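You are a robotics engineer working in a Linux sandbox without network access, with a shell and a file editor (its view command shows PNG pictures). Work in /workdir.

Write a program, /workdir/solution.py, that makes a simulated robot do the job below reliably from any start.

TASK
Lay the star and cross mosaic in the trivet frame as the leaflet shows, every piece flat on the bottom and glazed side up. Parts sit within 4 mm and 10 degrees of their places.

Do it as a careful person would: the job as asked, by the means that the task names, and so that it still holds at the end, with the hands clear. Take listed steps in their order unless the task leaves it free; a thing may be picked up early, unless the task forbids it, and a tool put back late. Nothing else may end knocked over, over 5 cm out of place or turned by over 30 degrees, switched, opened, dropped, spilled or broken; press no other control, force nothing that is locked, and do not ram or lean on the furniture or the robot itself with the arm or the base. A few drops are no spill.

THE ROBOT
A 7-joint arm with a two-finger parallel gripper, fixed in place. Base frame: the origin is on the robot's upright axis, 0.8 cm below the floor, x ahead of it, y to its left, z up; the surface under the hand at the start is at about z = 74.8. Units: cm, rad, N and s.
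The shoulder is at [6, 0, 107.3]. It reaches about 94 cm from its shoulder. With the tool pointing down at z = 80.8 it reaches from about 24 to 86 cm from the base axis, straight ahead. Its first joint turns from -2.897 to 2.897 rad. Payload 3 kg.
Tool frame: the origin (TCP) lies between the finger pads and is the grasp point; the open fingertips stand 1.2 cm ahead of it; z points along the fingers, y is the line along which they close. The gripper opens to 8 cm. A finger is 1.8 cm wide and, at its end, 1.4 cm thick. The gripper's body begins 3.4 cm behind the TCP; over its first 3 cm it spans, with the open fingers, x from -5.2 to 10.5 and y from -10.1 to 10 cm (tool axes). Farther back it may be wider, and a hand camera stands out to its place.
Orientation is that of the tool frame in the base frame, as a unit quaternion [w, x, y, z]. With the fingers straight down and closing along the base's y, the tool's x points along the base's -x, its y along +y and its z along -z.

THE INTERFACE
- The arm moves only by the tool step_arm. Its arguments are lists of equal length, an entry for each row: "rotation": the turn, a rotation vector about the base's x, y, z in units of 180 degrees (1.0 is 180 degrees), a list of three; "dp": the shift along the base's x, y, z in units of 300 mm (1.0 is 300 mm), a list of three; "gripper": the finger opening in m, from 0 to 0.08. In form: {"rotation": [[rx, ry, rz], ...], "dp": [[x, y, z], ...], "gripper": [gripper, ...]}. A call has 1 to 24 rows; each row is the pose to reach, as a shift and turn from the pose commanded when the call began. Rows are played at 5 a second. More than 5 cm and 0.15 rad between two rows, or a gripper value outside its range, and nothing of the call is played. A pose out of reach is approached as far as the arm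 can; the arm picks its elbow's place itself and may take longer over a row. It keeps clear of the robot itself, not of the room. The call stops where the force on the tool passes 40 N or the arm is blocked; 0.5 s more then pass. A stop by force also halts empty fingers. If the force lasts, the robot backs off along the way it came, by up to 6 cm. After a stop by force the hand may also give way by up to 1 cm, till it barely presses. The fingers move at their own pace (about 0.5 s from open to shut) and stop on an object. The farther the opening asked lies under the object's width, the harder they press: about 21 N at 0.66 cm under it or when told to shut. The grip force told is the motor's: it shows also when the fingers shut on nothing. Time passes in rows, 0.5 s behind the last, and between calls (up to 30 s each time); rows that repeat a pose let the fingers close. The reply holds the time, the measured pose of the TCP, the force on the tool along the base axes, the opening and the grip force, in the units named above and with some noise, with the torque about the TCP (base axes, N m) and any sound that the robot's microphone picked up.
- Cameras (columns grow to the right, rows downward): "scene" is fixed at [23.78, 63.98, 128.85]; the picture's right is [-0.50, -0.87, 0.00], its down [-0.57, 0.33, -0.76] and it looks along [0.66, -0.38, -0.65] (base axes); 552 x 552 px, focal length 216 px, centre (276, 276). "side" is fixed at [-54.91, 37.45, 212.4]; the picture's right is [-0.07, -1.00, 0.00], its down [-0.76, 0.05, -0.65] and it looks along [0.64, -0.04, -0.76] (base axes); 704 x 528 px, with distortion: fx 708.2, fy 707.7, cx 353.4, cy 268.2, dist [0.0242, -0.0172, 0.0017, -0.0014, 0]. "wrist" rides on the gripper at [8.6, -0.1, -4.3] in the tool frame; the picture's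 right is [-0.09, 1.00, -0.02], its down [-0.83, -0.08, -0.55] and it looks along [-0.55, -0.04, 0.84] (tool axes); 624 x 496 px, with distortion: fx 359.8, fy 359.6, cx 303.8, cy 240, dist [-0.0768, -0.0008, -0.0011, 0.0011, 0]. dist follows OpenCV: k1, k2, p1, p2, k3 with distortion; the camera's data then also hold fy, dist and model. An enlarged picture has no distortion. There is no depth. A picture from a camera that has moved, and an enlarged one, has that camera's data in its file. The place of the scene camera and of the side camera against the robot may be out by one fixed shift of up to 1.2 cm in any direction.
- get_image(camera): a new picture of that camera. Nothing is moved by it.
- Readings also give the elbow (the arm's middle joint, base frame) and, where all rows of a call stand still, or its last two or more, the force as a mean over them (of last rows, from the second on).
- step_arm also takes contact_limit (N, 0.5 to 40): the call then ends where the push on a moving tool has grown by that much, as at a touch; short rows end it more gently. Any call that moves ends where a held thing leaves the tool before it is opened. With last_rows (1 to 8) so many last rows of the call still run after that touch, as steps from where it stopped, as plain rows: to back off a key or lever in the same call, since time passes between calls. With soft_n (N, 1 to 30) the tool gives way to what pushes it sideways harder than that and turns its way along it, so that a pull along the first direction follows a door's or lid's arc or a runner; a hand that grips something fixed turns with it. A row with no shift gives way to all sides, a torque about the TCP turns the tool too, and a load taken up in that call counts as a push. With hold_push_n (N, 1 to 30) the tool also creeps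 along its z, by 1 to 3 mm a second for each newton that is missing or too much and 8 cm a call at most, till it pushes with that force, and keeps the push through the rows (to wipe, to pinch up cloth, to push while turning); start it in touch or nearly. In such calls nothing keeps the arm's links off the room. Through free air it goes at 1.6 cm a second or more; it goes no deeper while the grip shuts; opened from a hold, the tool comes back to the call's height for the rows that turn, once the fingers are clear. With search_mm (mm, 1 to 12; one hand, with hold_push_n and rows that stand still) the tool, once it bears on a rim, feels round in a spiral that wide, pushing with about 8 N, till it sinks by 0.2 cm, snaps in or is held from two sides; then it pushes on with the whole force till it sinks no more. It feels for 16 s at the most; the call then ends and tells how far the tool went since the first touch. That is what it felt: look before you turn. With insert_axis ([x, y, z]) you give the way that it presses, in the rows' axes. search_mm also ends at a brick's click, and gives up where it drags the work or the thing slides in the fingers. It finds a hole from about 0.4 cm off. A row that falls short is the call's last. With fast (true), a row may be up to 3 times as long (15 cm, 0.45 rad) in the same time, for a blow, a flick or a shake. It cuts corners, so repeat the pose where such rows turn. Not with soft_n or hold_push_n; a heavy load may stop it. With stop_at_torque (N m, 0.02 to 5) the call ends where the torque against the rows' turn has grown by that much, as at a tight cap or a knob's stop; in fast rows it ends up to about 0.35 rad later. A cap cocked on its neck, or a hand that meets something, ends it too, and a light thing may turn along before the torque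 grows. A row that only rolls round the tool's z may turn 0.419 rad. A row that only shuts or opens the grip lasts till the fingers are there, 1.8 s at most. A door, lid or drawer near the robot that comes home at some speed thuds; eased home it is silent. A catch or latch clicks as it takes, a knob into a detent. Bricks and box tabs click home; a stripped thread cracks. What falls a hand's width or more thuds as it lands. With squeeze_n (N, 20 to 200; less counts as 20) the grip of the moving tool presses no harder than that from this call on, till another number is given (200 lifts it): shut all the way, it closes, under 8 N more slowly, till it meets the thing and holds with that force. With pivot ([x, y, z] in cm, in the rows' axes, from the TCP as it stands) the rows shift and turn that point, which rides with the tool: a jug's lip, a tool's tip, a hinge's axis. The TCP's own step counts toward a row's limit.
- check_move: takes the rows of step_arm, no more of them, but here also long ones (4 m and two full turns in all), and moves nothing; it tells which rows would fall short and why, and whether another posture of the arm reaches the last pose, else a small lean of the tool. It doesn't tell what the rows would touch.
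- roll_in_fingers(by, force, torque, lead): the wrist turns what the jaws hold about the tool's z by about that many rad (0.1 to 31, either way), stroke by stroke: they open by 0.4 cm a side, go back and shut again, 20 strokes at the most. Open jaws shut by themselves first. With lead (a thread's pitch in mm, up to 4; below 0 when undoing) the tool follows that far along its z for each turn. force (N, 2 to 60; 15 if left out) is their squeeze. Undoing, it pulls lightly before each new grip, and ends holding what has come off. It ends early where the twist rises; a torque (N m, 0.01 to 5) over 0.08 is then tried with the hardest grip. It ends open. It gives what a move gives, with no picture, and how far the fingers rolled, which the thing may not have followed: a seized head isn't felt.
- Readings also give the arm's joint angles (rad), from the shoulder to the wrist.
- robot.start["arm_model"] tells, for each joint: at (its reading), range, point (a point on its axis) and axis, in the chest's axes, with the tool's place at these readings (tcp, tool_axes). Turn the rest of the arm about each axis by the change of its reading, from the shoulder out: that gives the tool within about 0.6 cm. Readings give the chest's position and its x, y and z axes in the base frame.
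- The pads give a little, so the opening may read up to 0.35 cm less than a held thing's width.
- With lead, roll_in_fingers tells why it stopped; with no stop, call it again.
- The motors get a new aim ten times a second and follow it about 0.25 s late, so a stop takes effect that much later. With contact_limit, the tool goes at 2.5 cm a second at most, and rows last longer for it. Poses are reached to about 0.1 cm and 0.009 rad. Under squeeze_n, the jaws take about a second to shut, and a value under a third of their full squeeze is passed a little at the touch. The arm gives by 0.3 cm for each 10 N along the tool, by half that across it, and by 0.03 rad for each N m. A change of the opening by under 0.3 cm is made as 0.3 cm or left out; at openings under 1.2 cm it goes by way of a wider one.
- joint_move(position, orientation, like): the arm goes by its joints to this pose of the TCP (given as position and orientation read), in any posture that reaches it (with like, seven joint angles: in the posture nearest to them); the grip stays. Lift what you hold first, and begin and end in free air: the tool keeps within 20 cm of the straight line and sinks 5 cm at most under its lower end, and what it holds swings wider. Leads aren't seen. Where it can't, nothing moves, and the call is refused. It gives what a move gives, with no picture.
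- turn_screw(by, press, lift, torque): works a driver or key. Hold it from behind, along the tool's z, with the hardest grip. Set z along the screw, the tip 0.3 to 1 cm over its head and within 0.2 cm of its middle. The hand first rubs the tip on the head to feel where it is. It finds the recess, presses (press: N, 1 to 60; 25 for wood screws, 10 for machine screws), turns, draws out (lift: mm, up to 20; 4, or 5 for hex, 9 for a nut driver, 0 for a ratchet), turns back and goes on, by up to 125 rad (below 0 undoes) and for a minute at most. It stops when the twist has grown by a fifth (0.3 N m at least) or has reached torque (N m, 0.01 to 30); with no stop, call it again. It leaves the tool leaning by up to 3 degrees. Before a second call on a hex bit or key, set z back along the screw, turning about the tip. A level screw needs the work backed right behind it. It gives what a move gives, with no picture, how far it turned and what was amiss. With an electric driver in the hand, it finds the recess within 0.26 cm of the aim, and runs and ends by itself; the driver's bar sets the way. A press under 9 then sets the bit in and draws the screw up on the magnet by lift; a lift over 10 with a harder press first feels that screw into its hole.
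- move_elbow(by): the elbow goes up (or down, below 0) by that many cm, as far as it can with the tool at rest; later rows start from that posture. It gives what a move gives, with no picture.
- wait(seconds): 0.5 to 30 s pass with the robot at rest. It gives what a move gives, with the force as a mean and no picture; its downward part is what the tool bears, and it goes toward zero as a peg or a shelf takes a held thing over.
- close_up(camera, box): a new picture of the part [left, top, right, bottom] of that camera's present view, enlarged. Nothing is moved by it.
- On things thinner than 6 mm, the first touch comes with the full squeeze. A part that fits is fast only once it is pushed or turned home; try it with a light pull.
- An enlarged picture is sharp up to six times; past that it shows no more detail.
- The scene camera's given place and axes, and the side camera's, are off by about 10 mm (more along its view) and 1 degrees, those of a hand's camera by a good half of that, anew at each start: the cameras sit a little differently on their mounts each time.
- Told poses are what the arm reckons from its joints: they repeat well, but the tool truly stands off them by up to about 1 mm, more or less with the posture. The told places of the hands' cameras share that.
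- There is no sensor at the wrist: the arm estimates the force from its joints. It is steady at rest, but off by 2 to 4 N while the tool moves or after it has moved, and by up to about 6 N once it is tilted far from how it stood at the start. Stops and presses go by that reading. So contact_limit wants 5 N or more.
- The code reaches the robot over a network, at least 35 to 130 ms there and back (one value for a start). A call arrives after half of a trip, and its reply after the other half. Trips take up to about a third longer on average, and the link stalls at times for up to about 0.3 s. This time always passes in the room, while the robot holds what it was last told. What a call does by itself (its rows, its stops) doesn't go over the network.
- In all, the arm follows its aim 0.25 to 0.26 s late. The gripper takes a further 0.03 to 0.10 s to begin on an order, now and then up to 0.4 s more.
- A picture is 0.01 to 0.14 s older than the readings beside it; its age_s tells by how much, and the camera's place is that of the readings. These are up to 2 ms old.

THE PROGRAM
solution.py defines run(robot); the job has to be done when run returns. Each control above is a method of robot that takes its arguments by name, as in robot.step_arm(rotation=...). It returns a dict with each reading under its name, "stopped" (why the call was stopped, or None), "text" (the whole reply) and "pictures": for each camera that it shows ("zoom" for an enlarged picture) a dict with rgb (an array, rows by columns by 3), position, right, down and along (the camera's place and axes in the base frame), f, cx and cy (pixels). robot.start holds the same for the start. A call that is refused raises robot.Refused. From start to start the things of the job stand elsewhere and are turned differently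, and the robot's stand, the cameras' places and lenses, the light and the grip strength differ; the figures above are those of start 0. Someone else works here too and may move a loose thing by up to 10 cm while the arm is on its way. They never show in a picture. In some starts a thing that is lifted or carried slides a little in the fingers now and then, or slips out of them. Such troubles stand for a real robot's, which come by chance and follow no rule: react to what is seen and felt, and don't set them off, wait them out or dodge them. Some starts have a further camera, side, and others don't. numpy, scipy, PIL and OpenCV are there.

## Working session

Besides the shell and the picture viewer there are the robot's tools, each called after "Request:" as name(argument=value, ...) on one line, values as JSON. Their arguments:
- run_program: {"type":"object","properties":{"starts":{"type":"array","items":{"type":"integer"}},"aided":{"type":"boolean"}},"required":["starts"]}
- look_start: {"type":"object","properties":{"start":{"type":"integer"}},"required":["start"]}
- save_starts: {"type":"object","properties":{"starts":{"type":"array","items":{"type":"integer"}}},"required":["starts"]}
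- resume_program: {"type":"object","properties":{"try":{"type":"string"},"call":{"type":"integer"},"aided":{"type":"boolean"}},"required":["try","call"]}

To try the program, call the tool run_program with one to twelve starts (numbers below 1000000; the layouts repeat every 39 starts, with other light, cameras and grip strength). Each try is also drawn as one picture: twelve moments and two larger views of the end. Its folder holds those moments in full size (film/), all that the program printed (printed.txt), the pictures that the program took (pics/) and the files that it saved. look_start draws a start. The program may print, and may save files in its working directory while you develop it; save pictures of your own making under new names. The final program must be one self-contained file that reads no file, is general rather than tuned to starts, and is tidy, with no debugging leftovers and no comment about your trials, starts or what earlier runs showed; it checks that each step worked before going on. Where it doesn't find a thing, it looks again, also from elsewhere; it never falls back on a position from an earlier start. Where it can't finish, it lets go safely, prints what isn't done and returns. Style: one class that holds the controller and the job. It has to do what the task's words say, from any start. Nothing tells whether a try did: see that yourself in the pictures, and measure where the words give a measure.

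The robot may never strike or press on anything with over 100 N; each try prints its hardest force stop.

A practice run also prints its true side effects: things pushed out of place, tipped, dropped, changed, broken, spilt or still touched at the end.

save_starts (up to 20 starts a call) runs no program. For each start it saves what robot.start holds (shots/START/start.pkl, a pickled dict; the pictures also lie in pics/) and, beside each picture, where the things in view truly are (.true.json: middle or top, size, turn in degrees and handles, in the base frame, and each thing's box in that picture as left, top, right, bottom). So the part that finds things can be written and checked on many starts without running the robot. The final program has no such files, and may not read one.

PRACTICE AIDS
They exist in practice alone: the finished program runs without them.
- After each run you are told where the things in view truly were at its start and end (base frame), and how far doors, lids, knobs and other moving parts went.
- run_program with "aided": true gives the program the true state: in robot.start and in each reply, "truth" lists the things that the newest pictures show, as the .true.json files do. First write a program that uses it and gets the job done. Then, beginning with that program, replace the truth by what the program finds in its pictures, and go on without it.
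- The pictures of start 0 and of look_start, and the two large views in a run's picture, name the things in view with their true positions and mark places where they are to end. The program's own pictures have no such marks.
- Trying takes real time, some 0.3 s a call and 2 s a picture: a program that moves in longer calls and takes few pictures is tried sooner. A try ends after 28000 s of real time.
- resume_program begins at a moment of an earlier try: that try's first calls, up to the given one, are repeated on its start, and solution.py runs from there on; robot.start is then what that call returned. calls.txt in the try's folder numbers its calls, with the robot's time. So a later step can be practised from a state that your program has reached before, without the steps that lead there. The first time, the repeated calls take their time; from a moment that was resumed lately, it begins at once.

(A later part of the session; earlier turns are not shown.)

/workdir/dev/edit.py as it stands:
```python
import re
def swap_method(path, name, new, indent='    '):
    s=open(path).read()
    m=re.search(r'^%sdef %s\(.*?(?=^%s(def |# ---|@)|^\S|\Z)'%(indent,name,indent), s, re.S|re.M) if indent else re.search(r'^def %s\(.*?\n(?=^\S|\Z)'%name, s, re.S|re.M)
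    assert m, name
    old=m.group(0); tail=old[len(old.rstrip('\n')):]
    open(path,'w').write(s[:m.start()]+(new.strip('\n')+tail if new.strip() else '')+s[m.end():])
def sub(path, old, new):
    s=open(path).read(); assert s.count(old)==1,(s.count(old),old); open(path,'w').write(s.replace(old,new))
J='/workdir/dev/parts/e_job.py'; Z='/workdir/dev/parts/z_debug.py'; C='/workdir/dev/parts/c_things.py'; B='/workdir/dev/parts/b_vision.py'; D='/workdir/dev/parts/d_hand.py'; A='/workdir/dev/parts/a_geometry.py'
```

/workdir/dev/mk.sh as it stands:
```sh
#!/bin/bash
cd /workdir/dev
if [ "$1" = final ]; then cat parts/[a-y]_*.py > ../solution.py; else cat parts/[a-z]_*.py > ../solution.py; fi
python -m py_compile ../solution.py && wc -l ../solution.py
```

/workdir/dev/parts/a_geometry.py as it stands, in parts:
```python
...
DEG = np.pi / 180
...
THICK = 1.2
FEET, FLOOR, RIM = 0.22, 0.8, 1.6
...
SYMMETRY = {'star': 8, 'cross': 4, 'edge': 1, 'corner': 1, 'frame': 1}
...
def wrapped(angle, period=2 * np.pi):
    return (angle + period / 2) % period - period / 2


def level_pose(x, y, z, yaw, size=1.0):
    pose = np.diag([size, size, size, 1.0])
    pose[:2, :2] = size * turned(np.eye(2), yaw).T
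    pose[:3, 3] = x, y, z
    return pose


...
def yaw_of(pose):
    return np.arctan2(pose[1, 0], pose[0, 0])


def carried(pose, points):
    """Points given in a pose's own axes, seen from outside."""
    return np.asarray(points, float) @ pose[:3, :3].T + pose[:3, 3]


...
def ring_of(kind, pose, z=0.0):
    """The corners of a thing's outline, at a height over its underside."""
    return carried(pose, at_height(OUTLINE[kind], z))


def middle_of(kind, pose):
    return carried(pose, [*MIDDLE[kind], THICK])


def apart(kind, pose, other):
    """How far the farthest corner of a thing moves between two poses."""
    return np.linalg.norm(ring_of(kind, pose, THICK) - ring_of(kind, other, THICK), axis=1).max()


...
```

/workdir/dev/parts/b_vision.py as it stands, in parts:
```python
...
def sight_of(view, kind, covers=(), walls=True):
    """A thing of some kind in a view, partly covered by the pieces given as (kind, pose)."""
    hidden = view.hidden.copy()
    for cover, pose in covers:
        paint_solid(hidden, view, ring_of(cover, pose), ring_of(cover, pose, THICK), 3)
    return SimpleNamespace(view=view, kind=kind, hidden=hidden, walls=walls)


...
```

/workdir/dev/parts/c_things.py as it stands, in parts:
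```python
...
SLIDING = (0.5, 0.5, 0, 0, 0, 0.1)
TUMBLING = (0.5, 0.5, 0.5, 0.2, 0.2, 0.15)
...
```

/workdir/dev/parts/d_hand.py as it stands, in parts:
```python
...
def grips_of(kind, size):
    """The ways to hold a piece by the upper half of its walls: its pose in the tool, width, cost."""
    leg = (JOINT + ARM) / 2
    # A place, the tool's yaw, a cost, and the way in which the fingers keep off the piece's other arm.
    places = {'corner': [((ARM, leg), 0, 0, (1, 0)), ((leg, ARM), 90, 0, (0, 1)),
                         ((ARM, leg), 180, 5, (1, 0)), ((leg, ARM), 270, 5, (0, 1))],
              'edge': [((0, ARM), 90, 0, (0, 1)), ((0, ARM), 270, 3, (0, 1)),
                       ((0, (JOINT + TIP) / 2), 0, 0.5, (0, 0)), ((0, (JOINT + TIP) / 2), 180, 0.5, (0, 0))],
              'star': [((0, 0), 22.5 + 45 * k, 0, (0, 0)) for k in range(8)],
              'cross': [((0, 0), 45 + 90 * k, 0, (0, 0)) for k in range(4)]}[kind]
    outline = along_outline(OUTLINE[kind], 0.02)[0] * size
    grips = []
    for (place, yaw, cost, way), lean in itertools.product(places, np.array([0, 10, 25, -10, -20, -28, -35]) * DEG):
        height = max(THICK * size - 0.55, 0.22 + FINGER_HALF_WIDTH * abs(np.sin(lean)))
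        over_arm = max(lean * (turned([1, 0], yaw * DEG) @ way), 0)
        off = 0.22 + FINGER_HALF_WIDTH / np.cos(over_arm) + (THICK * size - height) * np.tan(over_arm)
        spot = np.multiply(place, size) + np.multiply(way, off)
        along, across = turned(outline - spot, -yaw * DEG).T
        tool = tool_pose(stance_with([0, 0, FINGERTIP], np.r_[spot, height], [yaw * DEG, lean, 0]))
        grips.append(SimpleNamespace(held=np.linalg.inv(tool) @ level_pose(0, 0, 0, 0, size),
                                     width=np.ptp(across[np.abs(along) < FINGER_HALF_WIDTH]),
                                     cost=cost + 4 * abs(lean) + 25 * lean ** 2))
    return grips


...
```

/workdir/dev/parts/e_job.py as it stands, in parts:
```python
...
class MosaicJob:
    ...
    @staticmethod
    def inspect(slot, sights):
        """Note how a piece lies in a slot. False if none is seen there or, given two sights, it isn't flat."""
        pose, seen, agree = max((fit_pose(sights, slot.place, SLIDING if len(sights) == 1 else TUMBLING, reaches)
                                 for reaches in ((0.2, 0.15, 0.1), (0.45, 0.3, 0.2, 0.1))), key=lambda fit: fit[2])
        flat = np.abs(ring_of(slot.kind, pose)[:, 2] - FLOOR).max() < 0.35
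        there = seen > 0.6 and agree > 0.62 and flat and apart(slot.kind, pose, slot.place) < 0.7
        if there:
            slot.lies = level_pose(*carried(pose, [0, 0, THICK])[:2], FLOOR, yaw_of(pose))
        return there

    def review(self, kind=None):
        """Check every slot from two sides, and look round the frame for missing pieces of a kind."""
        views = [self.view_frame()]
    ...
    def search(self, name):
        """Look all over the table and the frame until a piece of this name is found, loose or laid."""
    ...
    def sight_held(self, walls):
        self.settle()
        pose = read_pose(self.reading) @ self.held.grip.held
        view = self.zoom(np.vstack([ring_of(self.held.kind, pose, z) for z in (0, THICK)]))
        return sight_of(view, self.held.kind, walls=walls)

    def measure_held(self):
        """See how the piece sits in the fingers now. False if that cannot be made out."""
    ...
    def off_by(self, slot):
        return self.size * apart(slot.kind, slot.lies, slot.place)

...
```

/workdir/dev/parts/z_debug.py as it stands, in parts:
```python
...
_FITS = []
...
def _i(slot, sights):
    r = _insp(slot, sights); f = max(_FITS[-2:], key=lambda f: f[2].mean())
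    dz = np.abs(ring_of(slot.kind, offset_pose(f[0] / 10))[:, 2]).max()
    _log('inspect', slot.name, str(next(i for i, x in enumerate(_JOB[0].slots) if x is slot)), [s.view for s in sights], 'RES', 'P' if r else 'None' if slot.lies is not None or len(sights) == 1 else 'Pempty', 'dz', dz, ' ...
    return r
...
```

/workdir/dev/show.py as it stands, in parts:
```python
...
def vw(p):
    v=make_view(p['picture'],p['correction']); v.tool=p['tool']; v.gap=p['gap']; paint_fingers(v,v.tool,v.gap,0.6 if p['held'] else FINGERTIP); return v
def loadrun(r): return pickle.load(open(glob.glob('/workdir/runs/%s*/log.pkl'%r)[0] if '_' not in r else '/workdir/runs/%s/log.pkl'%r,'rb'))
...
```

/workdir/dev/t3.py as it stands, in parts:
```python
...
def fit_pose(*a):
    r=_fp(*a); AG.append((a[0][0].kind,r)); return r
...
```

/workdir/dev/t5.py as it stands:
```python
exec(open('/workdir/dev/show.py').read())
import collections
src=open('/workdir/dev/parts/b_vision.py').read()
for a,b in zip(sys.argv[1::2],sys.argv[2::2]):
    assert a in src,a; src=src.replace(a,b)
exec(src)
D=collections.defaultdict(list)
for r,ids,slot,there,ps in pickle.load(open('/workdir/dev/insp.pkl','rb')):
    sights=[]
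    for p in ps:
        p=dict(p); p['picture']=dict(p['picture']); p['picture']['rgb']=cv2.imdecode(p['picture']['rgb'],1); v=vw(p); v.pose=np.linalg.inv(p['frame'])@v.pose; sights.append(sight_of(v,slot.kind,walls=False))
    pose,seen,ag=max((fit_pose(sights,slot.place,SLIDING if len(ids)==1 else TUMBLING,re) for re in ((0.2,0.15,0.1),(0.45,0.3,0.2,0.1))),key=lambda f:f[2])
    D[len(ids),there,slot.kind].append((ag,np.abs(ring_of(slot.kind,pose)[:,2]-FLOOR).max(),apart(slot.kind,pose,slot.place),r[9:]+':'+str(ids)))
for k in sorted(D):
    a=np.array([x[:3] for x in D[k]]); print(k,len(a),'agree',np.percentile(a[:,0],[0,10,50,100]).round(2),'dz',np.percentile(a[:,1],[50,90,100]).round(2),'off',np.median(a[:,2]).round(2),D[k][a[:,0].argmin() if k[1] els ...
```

View /workdir/dev/m.png

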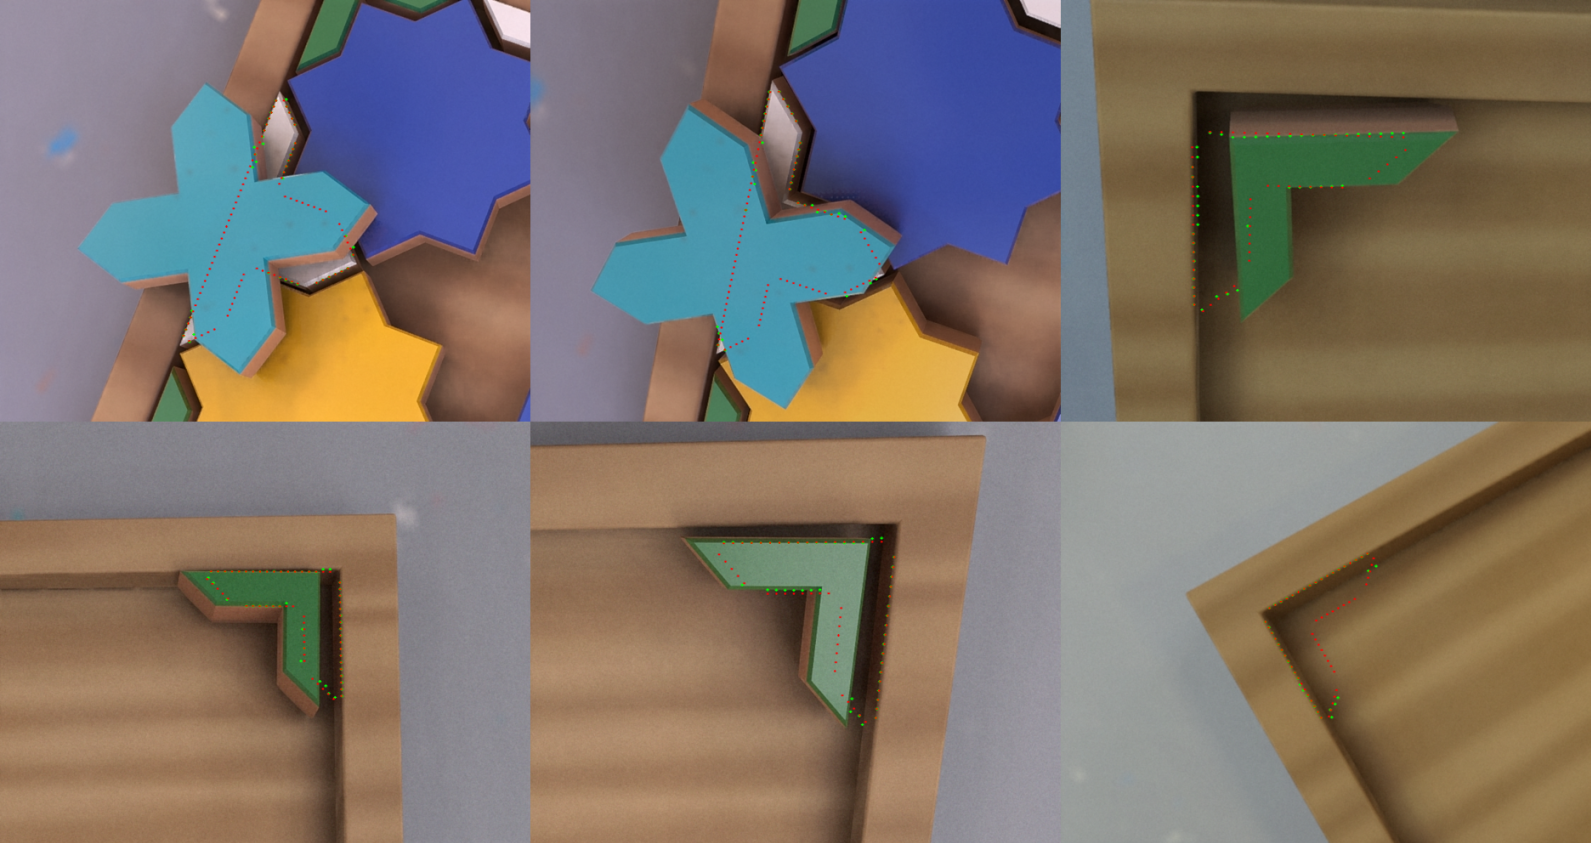

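```bash
cd /workdir && sed -i 's/max((fit_pose(sights,slot.place,SLIDING if len(ids)==1 else TUMBLING,re) for re in ((0.2,0.15,0.1),(0.45,0.3,0.2,0.1))),key/max((fit_pose(sights,slot.place@level_pose(x,y,0,0),SLIDING if len(ids)==1 else TUMBLING,(0.3,0.2,0.15,0.1)) for x in (0,-.4,.4) for y in (0,-.4,.4)),key/' dev/t5.py && cat >> dev/t5.py <<'EOF'
EOF
cat > dev/kick.py <<'EOF'
exec(open('/workdir/dev/show.py').read())
import re
for f in sorted(glob.glob('/workdir/runs/%s*/log.txt'%sys.argv[1])):
    r=f.split('/')[-2]; P,S=loadrun(r); last=None
    for l in open(f):
        if ' lower ' in l and 'True' in l: last=l
        m=re.search(r'inspect (corner) (\d+) \[view(\d+)\] RES',l)
        if m and last:
            i=int(m[3]); slot=S['slots'][int(m[2])]; p=P[i]; v=vw(p); v.pose=np.linalg.inv(p['frame'])@v.pose; s=[sight_of(v,'corner',walls=False)]
            pose,seen,ag=max((fit_pose(s,slot.place@level_pose(x,y,0,0),SLIDING,(0.3,0.2,0.15,0.1)) for x in (0,.4) for y in (0,.4)),key=lambda f:f[2])
            q=P[i-2]; H=q['held'][1]; now=np.linalg.inv(q['tool'])@p['frame']@pose
            a,b=middle_of('corner',H),middle_of('corner',now); sg=np.sign(a[:2])
            print(r[9:],'drop',re.search(r'\) (\S+) ->',last)[1],'lean',re.search(r' l(\S+) r',last)[1],'toward other leg %.1f inward %.1f'%tuple(10*(b-a)[:2]*sg),'yaw %.1f'%(wrapped(yaw_of(now)-yaw_of(H))/DEG*sg[0]*sg[1]),'ag %.2f'%ag, 'x',sg[0])
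        if 'inspect' in l: last=None
EOF
(python3 dev/t5.py > /tmp/a.txt & python3 dev/kick.py 017 > /tmp/b.txt; wait); cat /tmp/a.txt /tmp/b.txt
```

```text
(1, True, 'corner') 70 agree [0.69 0.88 0.94 1.  ] dz [0. 0. 0.] off 0.16 3:[57] 1:[22]
(1, True, 'cross') 10 agree [0.88 0.92 0.98 1.  ] dz [0. 0. 0.] off 0.06 8:[132] 1:[172]
(1, True, 'edge') 40 agree [0.9  0.97 0.99 1.  ] dz [0. 0. 0.] off 0.05 19:[94] 1:[52]
(1, True, 'star') 42 agree [0.78 0.82 0.89 0.95] dz [0. 0. 0.] off 0.05 21:[106] 1:[148]
(2, False, 'corner') 5 agree [0.62 0.62 0.64 0.65] dz [0.36 0.41 0.42] off 0.49 3:[32, 46] 8:[35, 49]
(2, False, 'cross') 13 agree [0.01 0.01 0.39 0.56] dz [0.1  0.39 0.99] off 0.4 24:[220, 234] 24:[105, 119]
(2, False, 'edge') 23 agree [0.45 0.46 0.49 0.58] dz [0.35 0.53 0.81] off 0.55 21:[49, 63] 21:[49, 63]
(2, False, 'star') 31 agree [0.12 0.15 0.26 0.48] dz [0.27 0.65 0.83] off 0.51 1:[69, 83] 8:[41, 55]
(2, True, 'corner') 52 agree [0.73 0.83 0.9  0.99] dz [0.07 0.18 0.42] off 0.15 23:[156, 170] 7:[165, 179]
(2, True, 'cross') 2 agree [0.93 0.93 0.94 0.96] dz [0.12 0.13 0.13] off 0.14 23:[214, 228] 7:[175, 189]
(2, True, 'edge') 40 agree [0.4  0.9  0.95 0.99] dz [0.08 0.19 0.2 ] off 0.12 24:[214, 228] 8:[168, 182]
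(2, True, 'star') 30 agree [0.85 0.87 0.91 0.98] dz [0.09 0.19 0.28] off 0.12 21:[137, 151] 3:[335, 349]
1 drop 0.25 lean -0.2 toward other leg -1.5 inward 1.8 yaw 0.1 ag 0.89 x 1.0
1 drop 0.22 lean -0.0 toward other leg 0.5 inward -1.3 yaw 2.1 ag 0.94 x 1.0
1 drop 0.28 lean -2.3 toward other leg 0.2 inward 0.3 yaw -1.3 ag 0.90 x 1.0
1 drop 0.61 lean -28.1 toward other leg -1.9 inward 3.8 yaw 0.1 ag 0.94 x 1.0
1 drop 0.73 lean -35.4 toward other leg -6.0 inward 1.4 yaw -0.2 ag 0.93 x 1.0
17 drop 0.28 lean 0.1 toward other leg -1.3 inward 0.8 yaw 0.0 ag 0.91 x 1.0
17 drop 0.28 lean -0.2 toward other leg -2.2 inward -0.1 yaw 0.8 ag 0.89 x 1.0
17 drop 0.31 lean -0.1 toward other leg -0.4 inward 0.0 yaw -0.0 ag 1.00 x 1.0
17 drop 0.43 lean 10.1 toward other leg -0.4 inward -0.2 yaw -0.5 ag 0.99 x -1.0
18 drop 0.25 lean 0.3 toward other leg -1.5 inward 2.7 yaw -1.7 ag 0.89 x 1.0
18 drop 0.28 lean 0.2 toward other leg -0.0 inward 1.8 yaw -0.7 ag 0.92 x 1.0
18 drop 0.28 lean 0.3 toward other leg -2.0 inward 1.6 yaw 1.3 ag 0.97 x 1.0
18 drop 0.31 lean 0.4 toward other leg -0.2 inward 2.5 yaw -1.3 ag 0.98 x 1.0
19 drop 0.37 lean 0.5 toward other leg -1.5 inward 2.2 yaw -4.4 ag 0.89 x 1.0
19 drop 0.28 lean -0.4 toward other leg 0.1 inward 1.3 yaw 0.1 ag 0.91 x 1.0
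19 drop 0.28 lean 0.6 toward other leg -0.7 inward 1.7 yaw -1.7 ag 0.99 x 1.0
19 drop 0.46 lean -10.0 toward other leg -3.0 inward 1.6 yaw -3.8 ag 0.99 x 1.0
21 drop 0.31 lean 0.0 toward other leg 0.1 inward -0.3 yaw -0.3 ag 0.89 x 1.0
21 drop 0.28 lean 0.3 toward other leg 1.1 inward -0.6 yaw 0.3 ag 0.86 x 1.0
21 drop 0.31 lean -0.2 toward other leg -0.6 inward 0.2 yaw 0.2 ag 0.98 x 1.0
21 drop 0.28 lean 0.3 toward other leg -2.1 inward 0.5 yaw -0.2 ag 1.00 x 1.0
23 drop 0.28 lean 0.0 toward other leg -0.3 inward 0.7 yaw -0.4 ag 0.94 x 1.0
23 drop 0.25 lean 0.5 toward other leg -1.8 inward 1.4 yaw -1.2 ag 0.91 x 1.0
23 drop 0.28 lean 0.4 toward other leg 0.4 inward 0.2 yaw -0.4 ag 0.99 x 1.0
23 drop 0.31 lean 0.1 toward other leg -1.6 inward -0.2 yaw -0.5 ag 0.99 x 1.0
24 drop 0.28 lean -0.1 toward other leg -1.6 inward 0.5 yaw 0.2 ag 0.96 x 1.0
24 drop 0.28 lean 0.5 toward other leg -1.8 inward 1.5 yaw -1.3 ag 0.89 x 1.0
24 drop 0.25 lean 0.5 toward other leg -0.0 inward -0.2 yaw -0.6 ag 1.00 x 1.0
24 drop 0.43 lean 10.5 toward other leg -2.3 inward 0.4 yaw -0.4 ag 0.99 x 1.0
3 drop 0.31 lean -0.1 toward other leg 0.3 inward 1.1 yaw 0.6 ag 0.93 x 1.0
3 drop 0.28 lean 0.3 toward other leg -0.9 inward 0.5 yaw 2.4 ag 0.83 x 1.0
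3 drop 0.22 lean 0.5 toward other leg -0.9 inward 0.9 yaw 2.4 ag 0.98 x 1.0
3 drop 0.79 lean 10.0 toward other leg -2.1 inward 1.1 yaw -0.5 ag 0.87 x -1.0
7 drop 0.28 lean 0.4 toward other leg 0.2 inward 1.2 yaw -0.7 ag 0.85 x 1.0
7 drop 0.28 lean 0.1 toward other leg -0.5 inward 2.0 yaw -0.6 ag 0.91 x 1.0
7 drop 0.28 lean 0.3 toward other leg -2.4 inward 2.5 yaw -3.3 ag 0.99 x 1.0
7 drop 0.22 lean -3.3 toward other leg -1.1 inward 0.8 yaw -0.1 ag 0.98 x 1.0
8 drop 0.37 lean 0.8 toward other leg -1.6 inward 1.3 yaw -3.2 ag 0.94 x 1.0
8 drop 0.28 lean 0.4 toward other leg -0.5 inward 0.4 yaw -6.4 ag 0.88 x 1.0
8 drop 0.34 lean 0.7 toward other leg -0.5 inward 1.1 yaw -1.4 ag 0.95 x 1.0
8 drop 0.34 lean 0.6 toward other leg -2.1 inward 0.3 yaw 0.6 ag 0.99 x 1.0
```

```bash
cd /workdir && python3 - <<'EOF'
exec(open('/workdir/dev/edit.py').read())
swap_method(J,'inspect','''
    def inspect(slot, sights):
        """Note how a piece lies in a slot. False if none is seen there or, given two sights, it isn't flat."""
        fits = [fit_pose(sights, slot.place @ level_pose(*shift, 0, 0), SLIDING if len(sights) == 1 else TUMBLING,
                         (0.3, 0.2, 0.15, 0.1)) for shift in itertools.product((0, -0.4, 0.4), repeat=2)]
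        pose, seen, agree = max(fits, key=lambda fit: fit[2] - 0.15 * apart(slot.kind, fit[0], slot.place))
        flat = np.abs(ring_of(slot.kind, pose)[:, 2] - FLOOR).max() < 0.38
        there = seen > 0.6 and agree > 0.72 and flat and apart(slot.kind, pose, slot.place) < 0.9
        if there:
            slot.lies = level_pose(*carried(pose, [0, 0, THICK])[:2], FLOOR, yaw_of(pose))
        return there
''')
sub(Z,"max(_FITS[-2:], key=lambda f: f[2].mean())\n    dz","max(_FITS[-9:], key=lambda f: f[2].mean())\n    dz")
sub(Z,"'dz', dz, 'FIT', *f)","'dz', dz, 'FIT', *f, 'off', _JOB[0].off_by(slot) if r else 0)")
EOF
cat > dev/t6.py <<'EOF'
# old vs new edge choice: frame fits, hover fits, held fits
exec(open('/workdir/dev/show.py').read())
import re
new=dict(globals()); exec(open('/workdir/dev/parts/b_vision.py').read()+open('/workdir/dev/parts/c_things.py').read()+open('/workdir/dev/parts/e_job.py').read(),new)
old=dict(globals()); exec(open('/workdir/dev/old/v3/b_vision.py').read()+open('/workdir/dev/parts/c_things.py').read()+open('/workdir/dev/parts/e_job.py').read(),old)
F=[];H=[];T=[]
for r in sys.argv[1:]:
    P,S=loadrun(r); L=open(f'/workdir/runs/{r}/log.txt').read().split('\n'); i=None
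    for n,l in enumerate(L):
        if m:=re.search(r'snap view(\d+)',l): i=int(m[1]); p=P[i]
        if 'locate_frame -> True' in l:
            v=vw(p); cov=p['laid']+([(p['held'][0],p['tool']@p['held'][1])] if p['held'] else [])
            a,b=[g['fit_pose']([sight_of(v,'frame',cov)],p['frame'],(0.5,0.5,0.03,0,0,0.05),(0.4,0.25,0.15,0.1)) for g in (old,new)]
            F.append((a[2],b[2],apart('star',a[0],b[0])))
        if 'measure_held -> True' in l:
            o=[]
            for g in (old,new):
                j=g['MosaicJob'].__new__(g['MosaicJob']); j.held=SimpleNamespace(kind=p['held'][0],grip=SimpleNamespace(held=p['held'][1])); j.sight_held=lambda walls: sight_of(vw(p),p['held'][0]); j.measure_held()
                o.append((j.held.grip.held,g['fit_pose']([j.sight_held(1)],p['tool']@j.held.grip.held,np.zeros(6),(0.1,))[2]))
            k=p['held'][0]; H.append((o[0][1],o[1][1],apart(k,o[0][0],o[1][0]),*[np.linalg.norm((middle_of(k,x[0])-middle_of(k,p['held'][1]))[:2]) for x in o]))
        if (m:=re.search(r'take <.*?(corner|edge|star|cross) P\((\S+) (\S+) (\S+) y(\S+) t0.0\)>.*True',l)):
            pose=level_pose(*map(float,m.group(2,3,4)),float(m[5])*DEG+0.02,p['size'])@level_pose(.15,.1,0,0); v=vw(p)
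            a,b=[g['fit_pose']([sight_of(v,m[1])],pose,SLIDING,(0.45,0.3,0.2,0.15,0.1)) for g in (old,new)]; T.append((a[2],b[2],apart(m[1],a[0],b[0])))
    del P
for nm,a in (('frame',F),('held',H),('take',T)): print(nm,len(a)); print(np.percentile(a,[0,5,50,95,100],axis=0).T.round(3))
EOF
(python3 dev/t6.py 017_start1 017_start17 017_start18 017_start19 017_start21 017_start8 > /tmp/a.txt 2>&1 &  python3 dev/t3.py 013_start0 013_start2 013_start4 013_start5 014_start15 014_start16 014_start11 014_start14 > /tmp/b.txt 2>&1; wait); cat /tmp/a.txt /tmp/b.txt
```

```text
frame 269
[[0.777 0.911 0.977 0.996 0.998]
 [0.776 0.908 0.977 0.996 0.998]
 [0.    0.    0.    0.    0.044]]
held 86
[[0.639 0.871 0.939 0.991 0.995]
 [0.656 0.886 0.953 0.993 0.995]
 [0.    0.    0.001 0.014 0.424]
 [0.    0.004 0.018 0.052 0.326]
 [0.    0.004 0.017 0.045 0.326]]
take 84
[[0.77  0.851 0.951 0.983 0.992]
 [0.778 0.836 0.947 0.983 0.992]
 [0.    0.    0.    0.003 0.013]]
013_start0 5 [2 3 2 3 3 2 3 3 2 2 1 3 3] minbest 0.88 []
013_start2 5 [3 2 2 2 2 3 2 3 3 2 3 3 2] minbest 0.89 []
013_start4 5 [3 2 3 3 3 4 2 3 2 3 3 2 2] minbest 0.86 []
013_start5 5 [3 3 2 3 3 2 3 2 3 3 4 3 2] minbest 0.78 []
014_start15 5 [3 3 2 2 3 3 3 2 2 3 3 3 3] minbest 0.89 []
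014_start16 5 [2 3 4 2 2 2 3 3 3 3 3 3 2] minbest 0.77 []
014_start11 5 [3 3 2 3 2 3 2 3 2 2 2 3 3] minbest 0.85 []
014_start14 5 [2 3 3 2 3 4 3 3 2 2 3 3 3] minbest 0.81 []
```

```bash
cd /workdir && for f in runs/017*/log.txt; do grep -H -B1 "measure_held" $f | awk -v f=$f '/snap/{v=$NF} /measure_held/{n=split($0,a," "); if (a[n-1]+0<0.83) print v, $0}' | cut -c1-140; done; grep -H "lower .*False\|lay .*False\|left the tool\|take .*False" runs/017*/log.txt | cut -c10-170
```

```text
view116 runs/017_start1/log.txt: 392.0 c337 measure_held -> True P(-1.99 -0.50 2.47 y90.0 t4.9) 0.65 [0.17]
start1/log.txt: 509.8 c422 lower S(77.21 34.73 77.44 y155.7 l-17.0 r-0.0) -0.08 -> False off mm [0.37 0.   2.88]
start17/log.txt: 638.3 c538 take <corner P(48.53 38.80 74.14 y-36.2 t14.1)> <P(1.61 -0.46 2.49 y180.0 t20.0) 0.72 4.44> -> False
start19/log.txt: 597.4 c472 !! STOP S(69.54 22.23 78.94 y59.5 l0.0 r-0.0) at S(65.80 24.62 78.97 y70.8 l0.3 r-0.0) stopped in row 10: the held thing left the too
start19/log.txt: 598.5 c473 lay <yellow star P(-3.20 3.20 0.80 y0.0 t0.0)> P(-3.20 3.20 0.80 y-45.0 t0.0) -> False
start23/log.txt:  88.4 c60 take <corner P(38.57 36.43 74.98 y23.8 t0.0)> <P(1.92 -0.45 1.83 y180.0 t0.0) 0.70 0.00> -> False
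start24/log.txt: 313.4 c227 take <edge P(66.48 1.32 73.22 y-25.5 t0.0)> <P(2.01 -0.00 1.96 y-90.0 t0.0) 1.77 0.00> -> False
start24/log.txt: 589.4 c435 !! STOP S(50.13 35.79 78.67 y38.5 l0.0 r-0.0) at S(54.15 28.02 78.71 y32.9 l0.1 r0.2) stopped in row 9: the held thing left the tool;
start24/log.txt: 590.5 c436 lay <yellow star P(3.20 -3.20 0.80 y0.0 t0.0)> P(3.20 -3.20 0.80 y-135.0 t0.0) -> False
start24/log.txt: 779.5 c653 !! STOP S(51.44 31.21 78.67 y16.0 l0.0 r0.0) at S(50.32 28.80 78.64 y25.4 l-0.1 r0.2) stopped in row 9: the held thing left the tool;
start24/log.txt: 780.6 c654 lay <cross P(0.00 0.00 0.80 y0.0 t0.0)> P(0.00 0.00 0.80 y180.0 t0.0) -> False
start7/log.txt: 516.5 c428 !! STOP S(76.77 11.78 78.42 y180.5 l0.0 r-0.0) at S(76.78 11.83 78.41 y180.5 l-0.1 r0.0) stopped in row 6: the held thing left the too
start7/log.txt: 517.6 c429 take <blue star P(76.77 11.78 73.13 y23.0 t0.0)> <P(0.00 0.00 1.92 y-22.5 t0.0) 5.51 0.00> -> False
start7/log.txt: 574.1 c473 !! STOP S(63.41 40.00 78.42 y62.8 l0.0 r-0.0) at S(47.62 39.64 78.44 y64.8 l-0.2 r0.1) stopped in row 4: the held thing left the tool;
start7/log.txt: 575.2 c474 lay <yellow star P(-3.20 3.20 0.80 y0.0 t0.0)> P(-3.20 3.20 0.80 y45.0 t0.0) -> False
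start8/log.txt: 368.6 c302 take <edge P(60.04 12.11 73.64 y41.2 t0.0)> <P(1.91 -0.00 1.82 y-90.0 t0.0) 1.58 0.00> -> False
```

```bash
cd /workdir && cat > dev/slides2.py <<'EOF'
import re,glob,sys,numpy as np
for f in sorted(sum((glob.glob(f'/workdir/runs/{a}*/log.txt') for a in sys.argv[1:]),[])):
    out=[]; cur=None; n=0
    for l in open(f):
        if m:=re.search(r' take <(.*?) P\(.*?\)> <P\((\S+) (\S+) (\S+) y\S+ t(\S+)\)',l):
            cur=(m[1].split()[-1],float(m[4]),float(m[5])); n+=1
            if out and out[-1]=='?OUT': out[-1]=cur[0]+':OUT'
            if 'False' in l: cur=None
        if 'left the tool' in l: out.append(cur[0]+':OUT' if cur else '?OUT')
        if (m:=re.search(r'measure_held -> \w+ P\((\S+) (\S+) (\S+) y\S+ t(\S+)\)',l)) and cur:
            dz,dt=float(m[3])-cur[1],float(m[4])-cur[2]
            if abs(dz)>0.1 or abs(dt)>2: out.append('%s:%.1f/%.0f'%(cur[0],10*dz,dt))
        if ' lay ' in l or 'put_down' in l: cur=None
    print(f.split('/')[-2],n,*out)
EOF
python3 dev/slides2.py 016 017; python3 dev/show.py 017_start1 3 1 116d 117d 118d;  grep -B12 -A3 "392.0 c337 measure_held" runs/017_start1/log.txt | cut -c1-170
```

```text
016_start1 58 corner:1.6/6 corner:1.6/3 corner:0.8/6 corner:-1.0/-9 corner:-4.8/21 corner:0.8/-9 corner:2.1/2 corner:1.8/4 corner:4.1/5 corner:3.7/1 corner:4.1/5 corner:1.4/3 corner:4.3/6 corner:2.7/0 corner:2.4/1 corner:3.8/2 corner:6.0/9 corner:1.3/3 corner:3.9/4 corner:2.4/1 corner:2.7/0 corner:2.4/1 corner:1.2/2 corner:3.8/2 corner:2.5/1 corner:4.3/5 corner:2.4/0 corner:4.2/5 corner:2.1/2 corner:0.2/8 corner:1.9/5 corner:1.6/4 corner:2.4/1 corner:5.8/8 corner:0.7/7 corner:4.9/-6 corner:0.4/-7 corner:3.7/1 corner:4.5/-5 edge:1.9/7 edge:OUT edge:1.2/3 corner:1.6/-7
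016_start3 56 corner:-1.1/-4 edge:2.3/5 edge:2.4/6 edge:1.8/5 edge:2.3/6 edge:1.5/7 edge:2.3/6 edge:2.6/7 edge:1.9/4 edge:1.7/4 edge:2.4/5 edge:1.7/5 edge:2.4/6 edge:1.9/5 edge:2.5/6 edge:-2.5/6 edge:2.7/7 edge:2.7/7 edge:2.4/6 edge:1.7/4 edge:1.6/5 edge:1.4/3 corner:-1.3/5 edge:2.1/6 star:1.5/-1
016_start7 20 edge:1.7/4 edge:1.8/-4 star:OUT star:1.6/2
016_start8 23 corner:2.2/4 corner:2.1/1 edge:2.5/5 edge:-0.8/2
017_start1 15 corner:1.1/2 corner:-2.7/-20 edge:0.6/7 edge:-1.1/-0 star:2.0/0
017_start17 15
017_start18 15 corner:-4.6/11
017_start19 16 corner:-1.2/0 edge:-0.1/2 edge:-5.5/18 star:OUT
017_start21 13
017_start23 14 edge:1.7/4
017_start24 18 edge:1.0/0 edge:4.3/10 star:OUT cross:OUT
017_start3 13
017_start7 15 corner:2.0/3 star:OUT star:OUT
017_start8 14 edge:3.4/1
 379.5 c329    snap view115
 379.5 c329    fit corner [ 0.32 -0.15  0.26 -0.06 -0.12 -0.13] [1.] [0.73]
 380.9 c330    move S(80.55 38.03 80.52 y62.6 l17.4 r-4.4) err [-0.44 -0.06 -0.46] [-0.28  0.03  0.03] gap 2.21 F [-0.60, -2.20, -0.10] j [0.47, 1.20, -0.02]
 384.1 c331    move S(80.55 38.03 78.02 y62.6 l17.4 r-4.4) err [ 0.16  0.34 -0.16] [-0.28  0.03  0.03] gap 2.21 F [-1.30, -2.90, -2.50] j [0.46, 1.26, -0.01]
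 385.3 c332    move S(80.55 38.03 78.02 y62.6 l17.4 r-4.4) err [ 0.16  0.34 -0.26] [-0.28  0.03  0.03] gap 0.65 F [-1.40, -3.10, -2.40] j [0.46, 1.26, -0.01]
 385.3 c332 set_fingers 0 -> 0.65
 386.9 c333    move S(80.55 38.03 80.97 y62.6 l17.4 r-4.4) err [-0.44 -0.16 -0.49] [-0.28  0.03  0.03] gap 0.65 F [-1.10, -2.10, -1.40] j [0.49, 1.19, -0.06]
 386.9 c333 take <corner P(82.19 39.68 75.57 y152.6 t8.8)> <P(-1.51 -0.50 2.74 y90.0 t25.0) 0.78 11.50> -> True
 386.9 c333 resting_place -> P(59.15 46.96 74.79 y175.0 t0.0)
 390.1 c334    move S(58.43 44.49 80.97 y85.0 l25.0 r-0.0) err [-0.23  0.15  0.31] [ 0.03 -0.08  0.02] gap 0.65 F [-0.30, -2.30, 0.00] j [0.41, 0.73, 0.30]
 390.9 c335    move S(58.43 44.49 80.47 y85.0 l25.0 r-0.0) err [ 0.17 -0.15 -0.11] [-0.06 -0.06  0.04] gap 0.65 F [-2.20, -2.80, 0.90] j [0.40, 0.74, 0.31]
 392.0 c337    snap view116
 392.0 c337 measure_held -> True P(-1.99 -0.50 2.47 y90.0 t4.9) 0.65 [0.17]
 396.7 c338    move S(58.46 44.82 77.01 y85.0 l4.9 r0.0) err [0.28 0.48 1.73] [-0.07  0.12  0.06] gap 0.67 F [-0.60, -2.00, 4.00] j [0.72, 0.83, -0.03]
 397.9 c339    move S(58.46 44.82 77.01 y85.0 l4.9 r0.0) err [-0.22  0.18 -0.07] [-0.07  0.12  0.06] gap 1.47 F [-0.70, -0.50, 0.30] j [0.72, 0.83, -0.03]
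 397.9 c339 set_fingers 1.47 -> 1.47
```

View /workdir/dev/m.png

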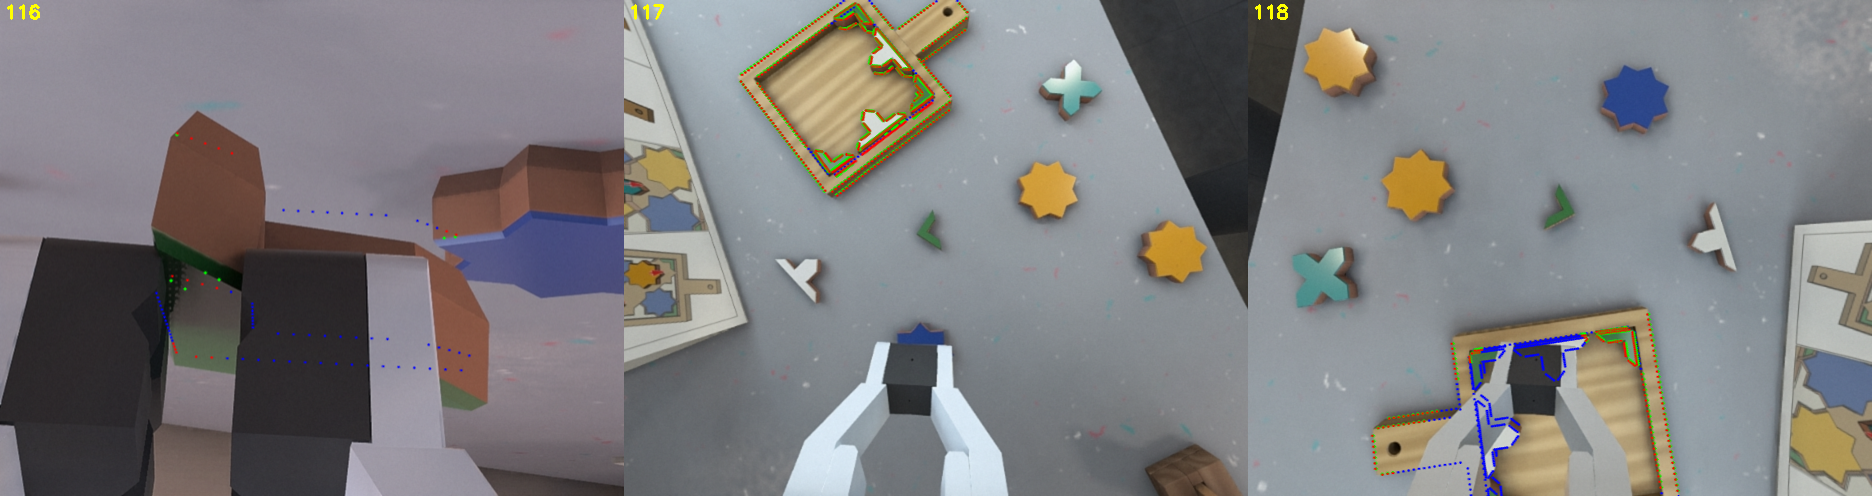

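```bash
cd /workdir && python3 - <<'EOF'
exec(open('/workdir/dev/edit.py').read())
sub(D,"height = max(THICK * size - 0.55,","height = max(THICK * size - depth,")
sub(D,"    grips = []\n","    depth = 0.78 * size if SYMMETRY[kind] > 1 else 0.55\n    grips = []\n")
sub(D,"by the upper half of its walls","by the upper part of its walls")
EOF
dev/mk.sh; rm -f runs/016_*/log.pkl; df -h /workdir | tail -1
```

```text
1560 ../solution.py
/dev/vda        252G  8.9G   73G  11% /
```

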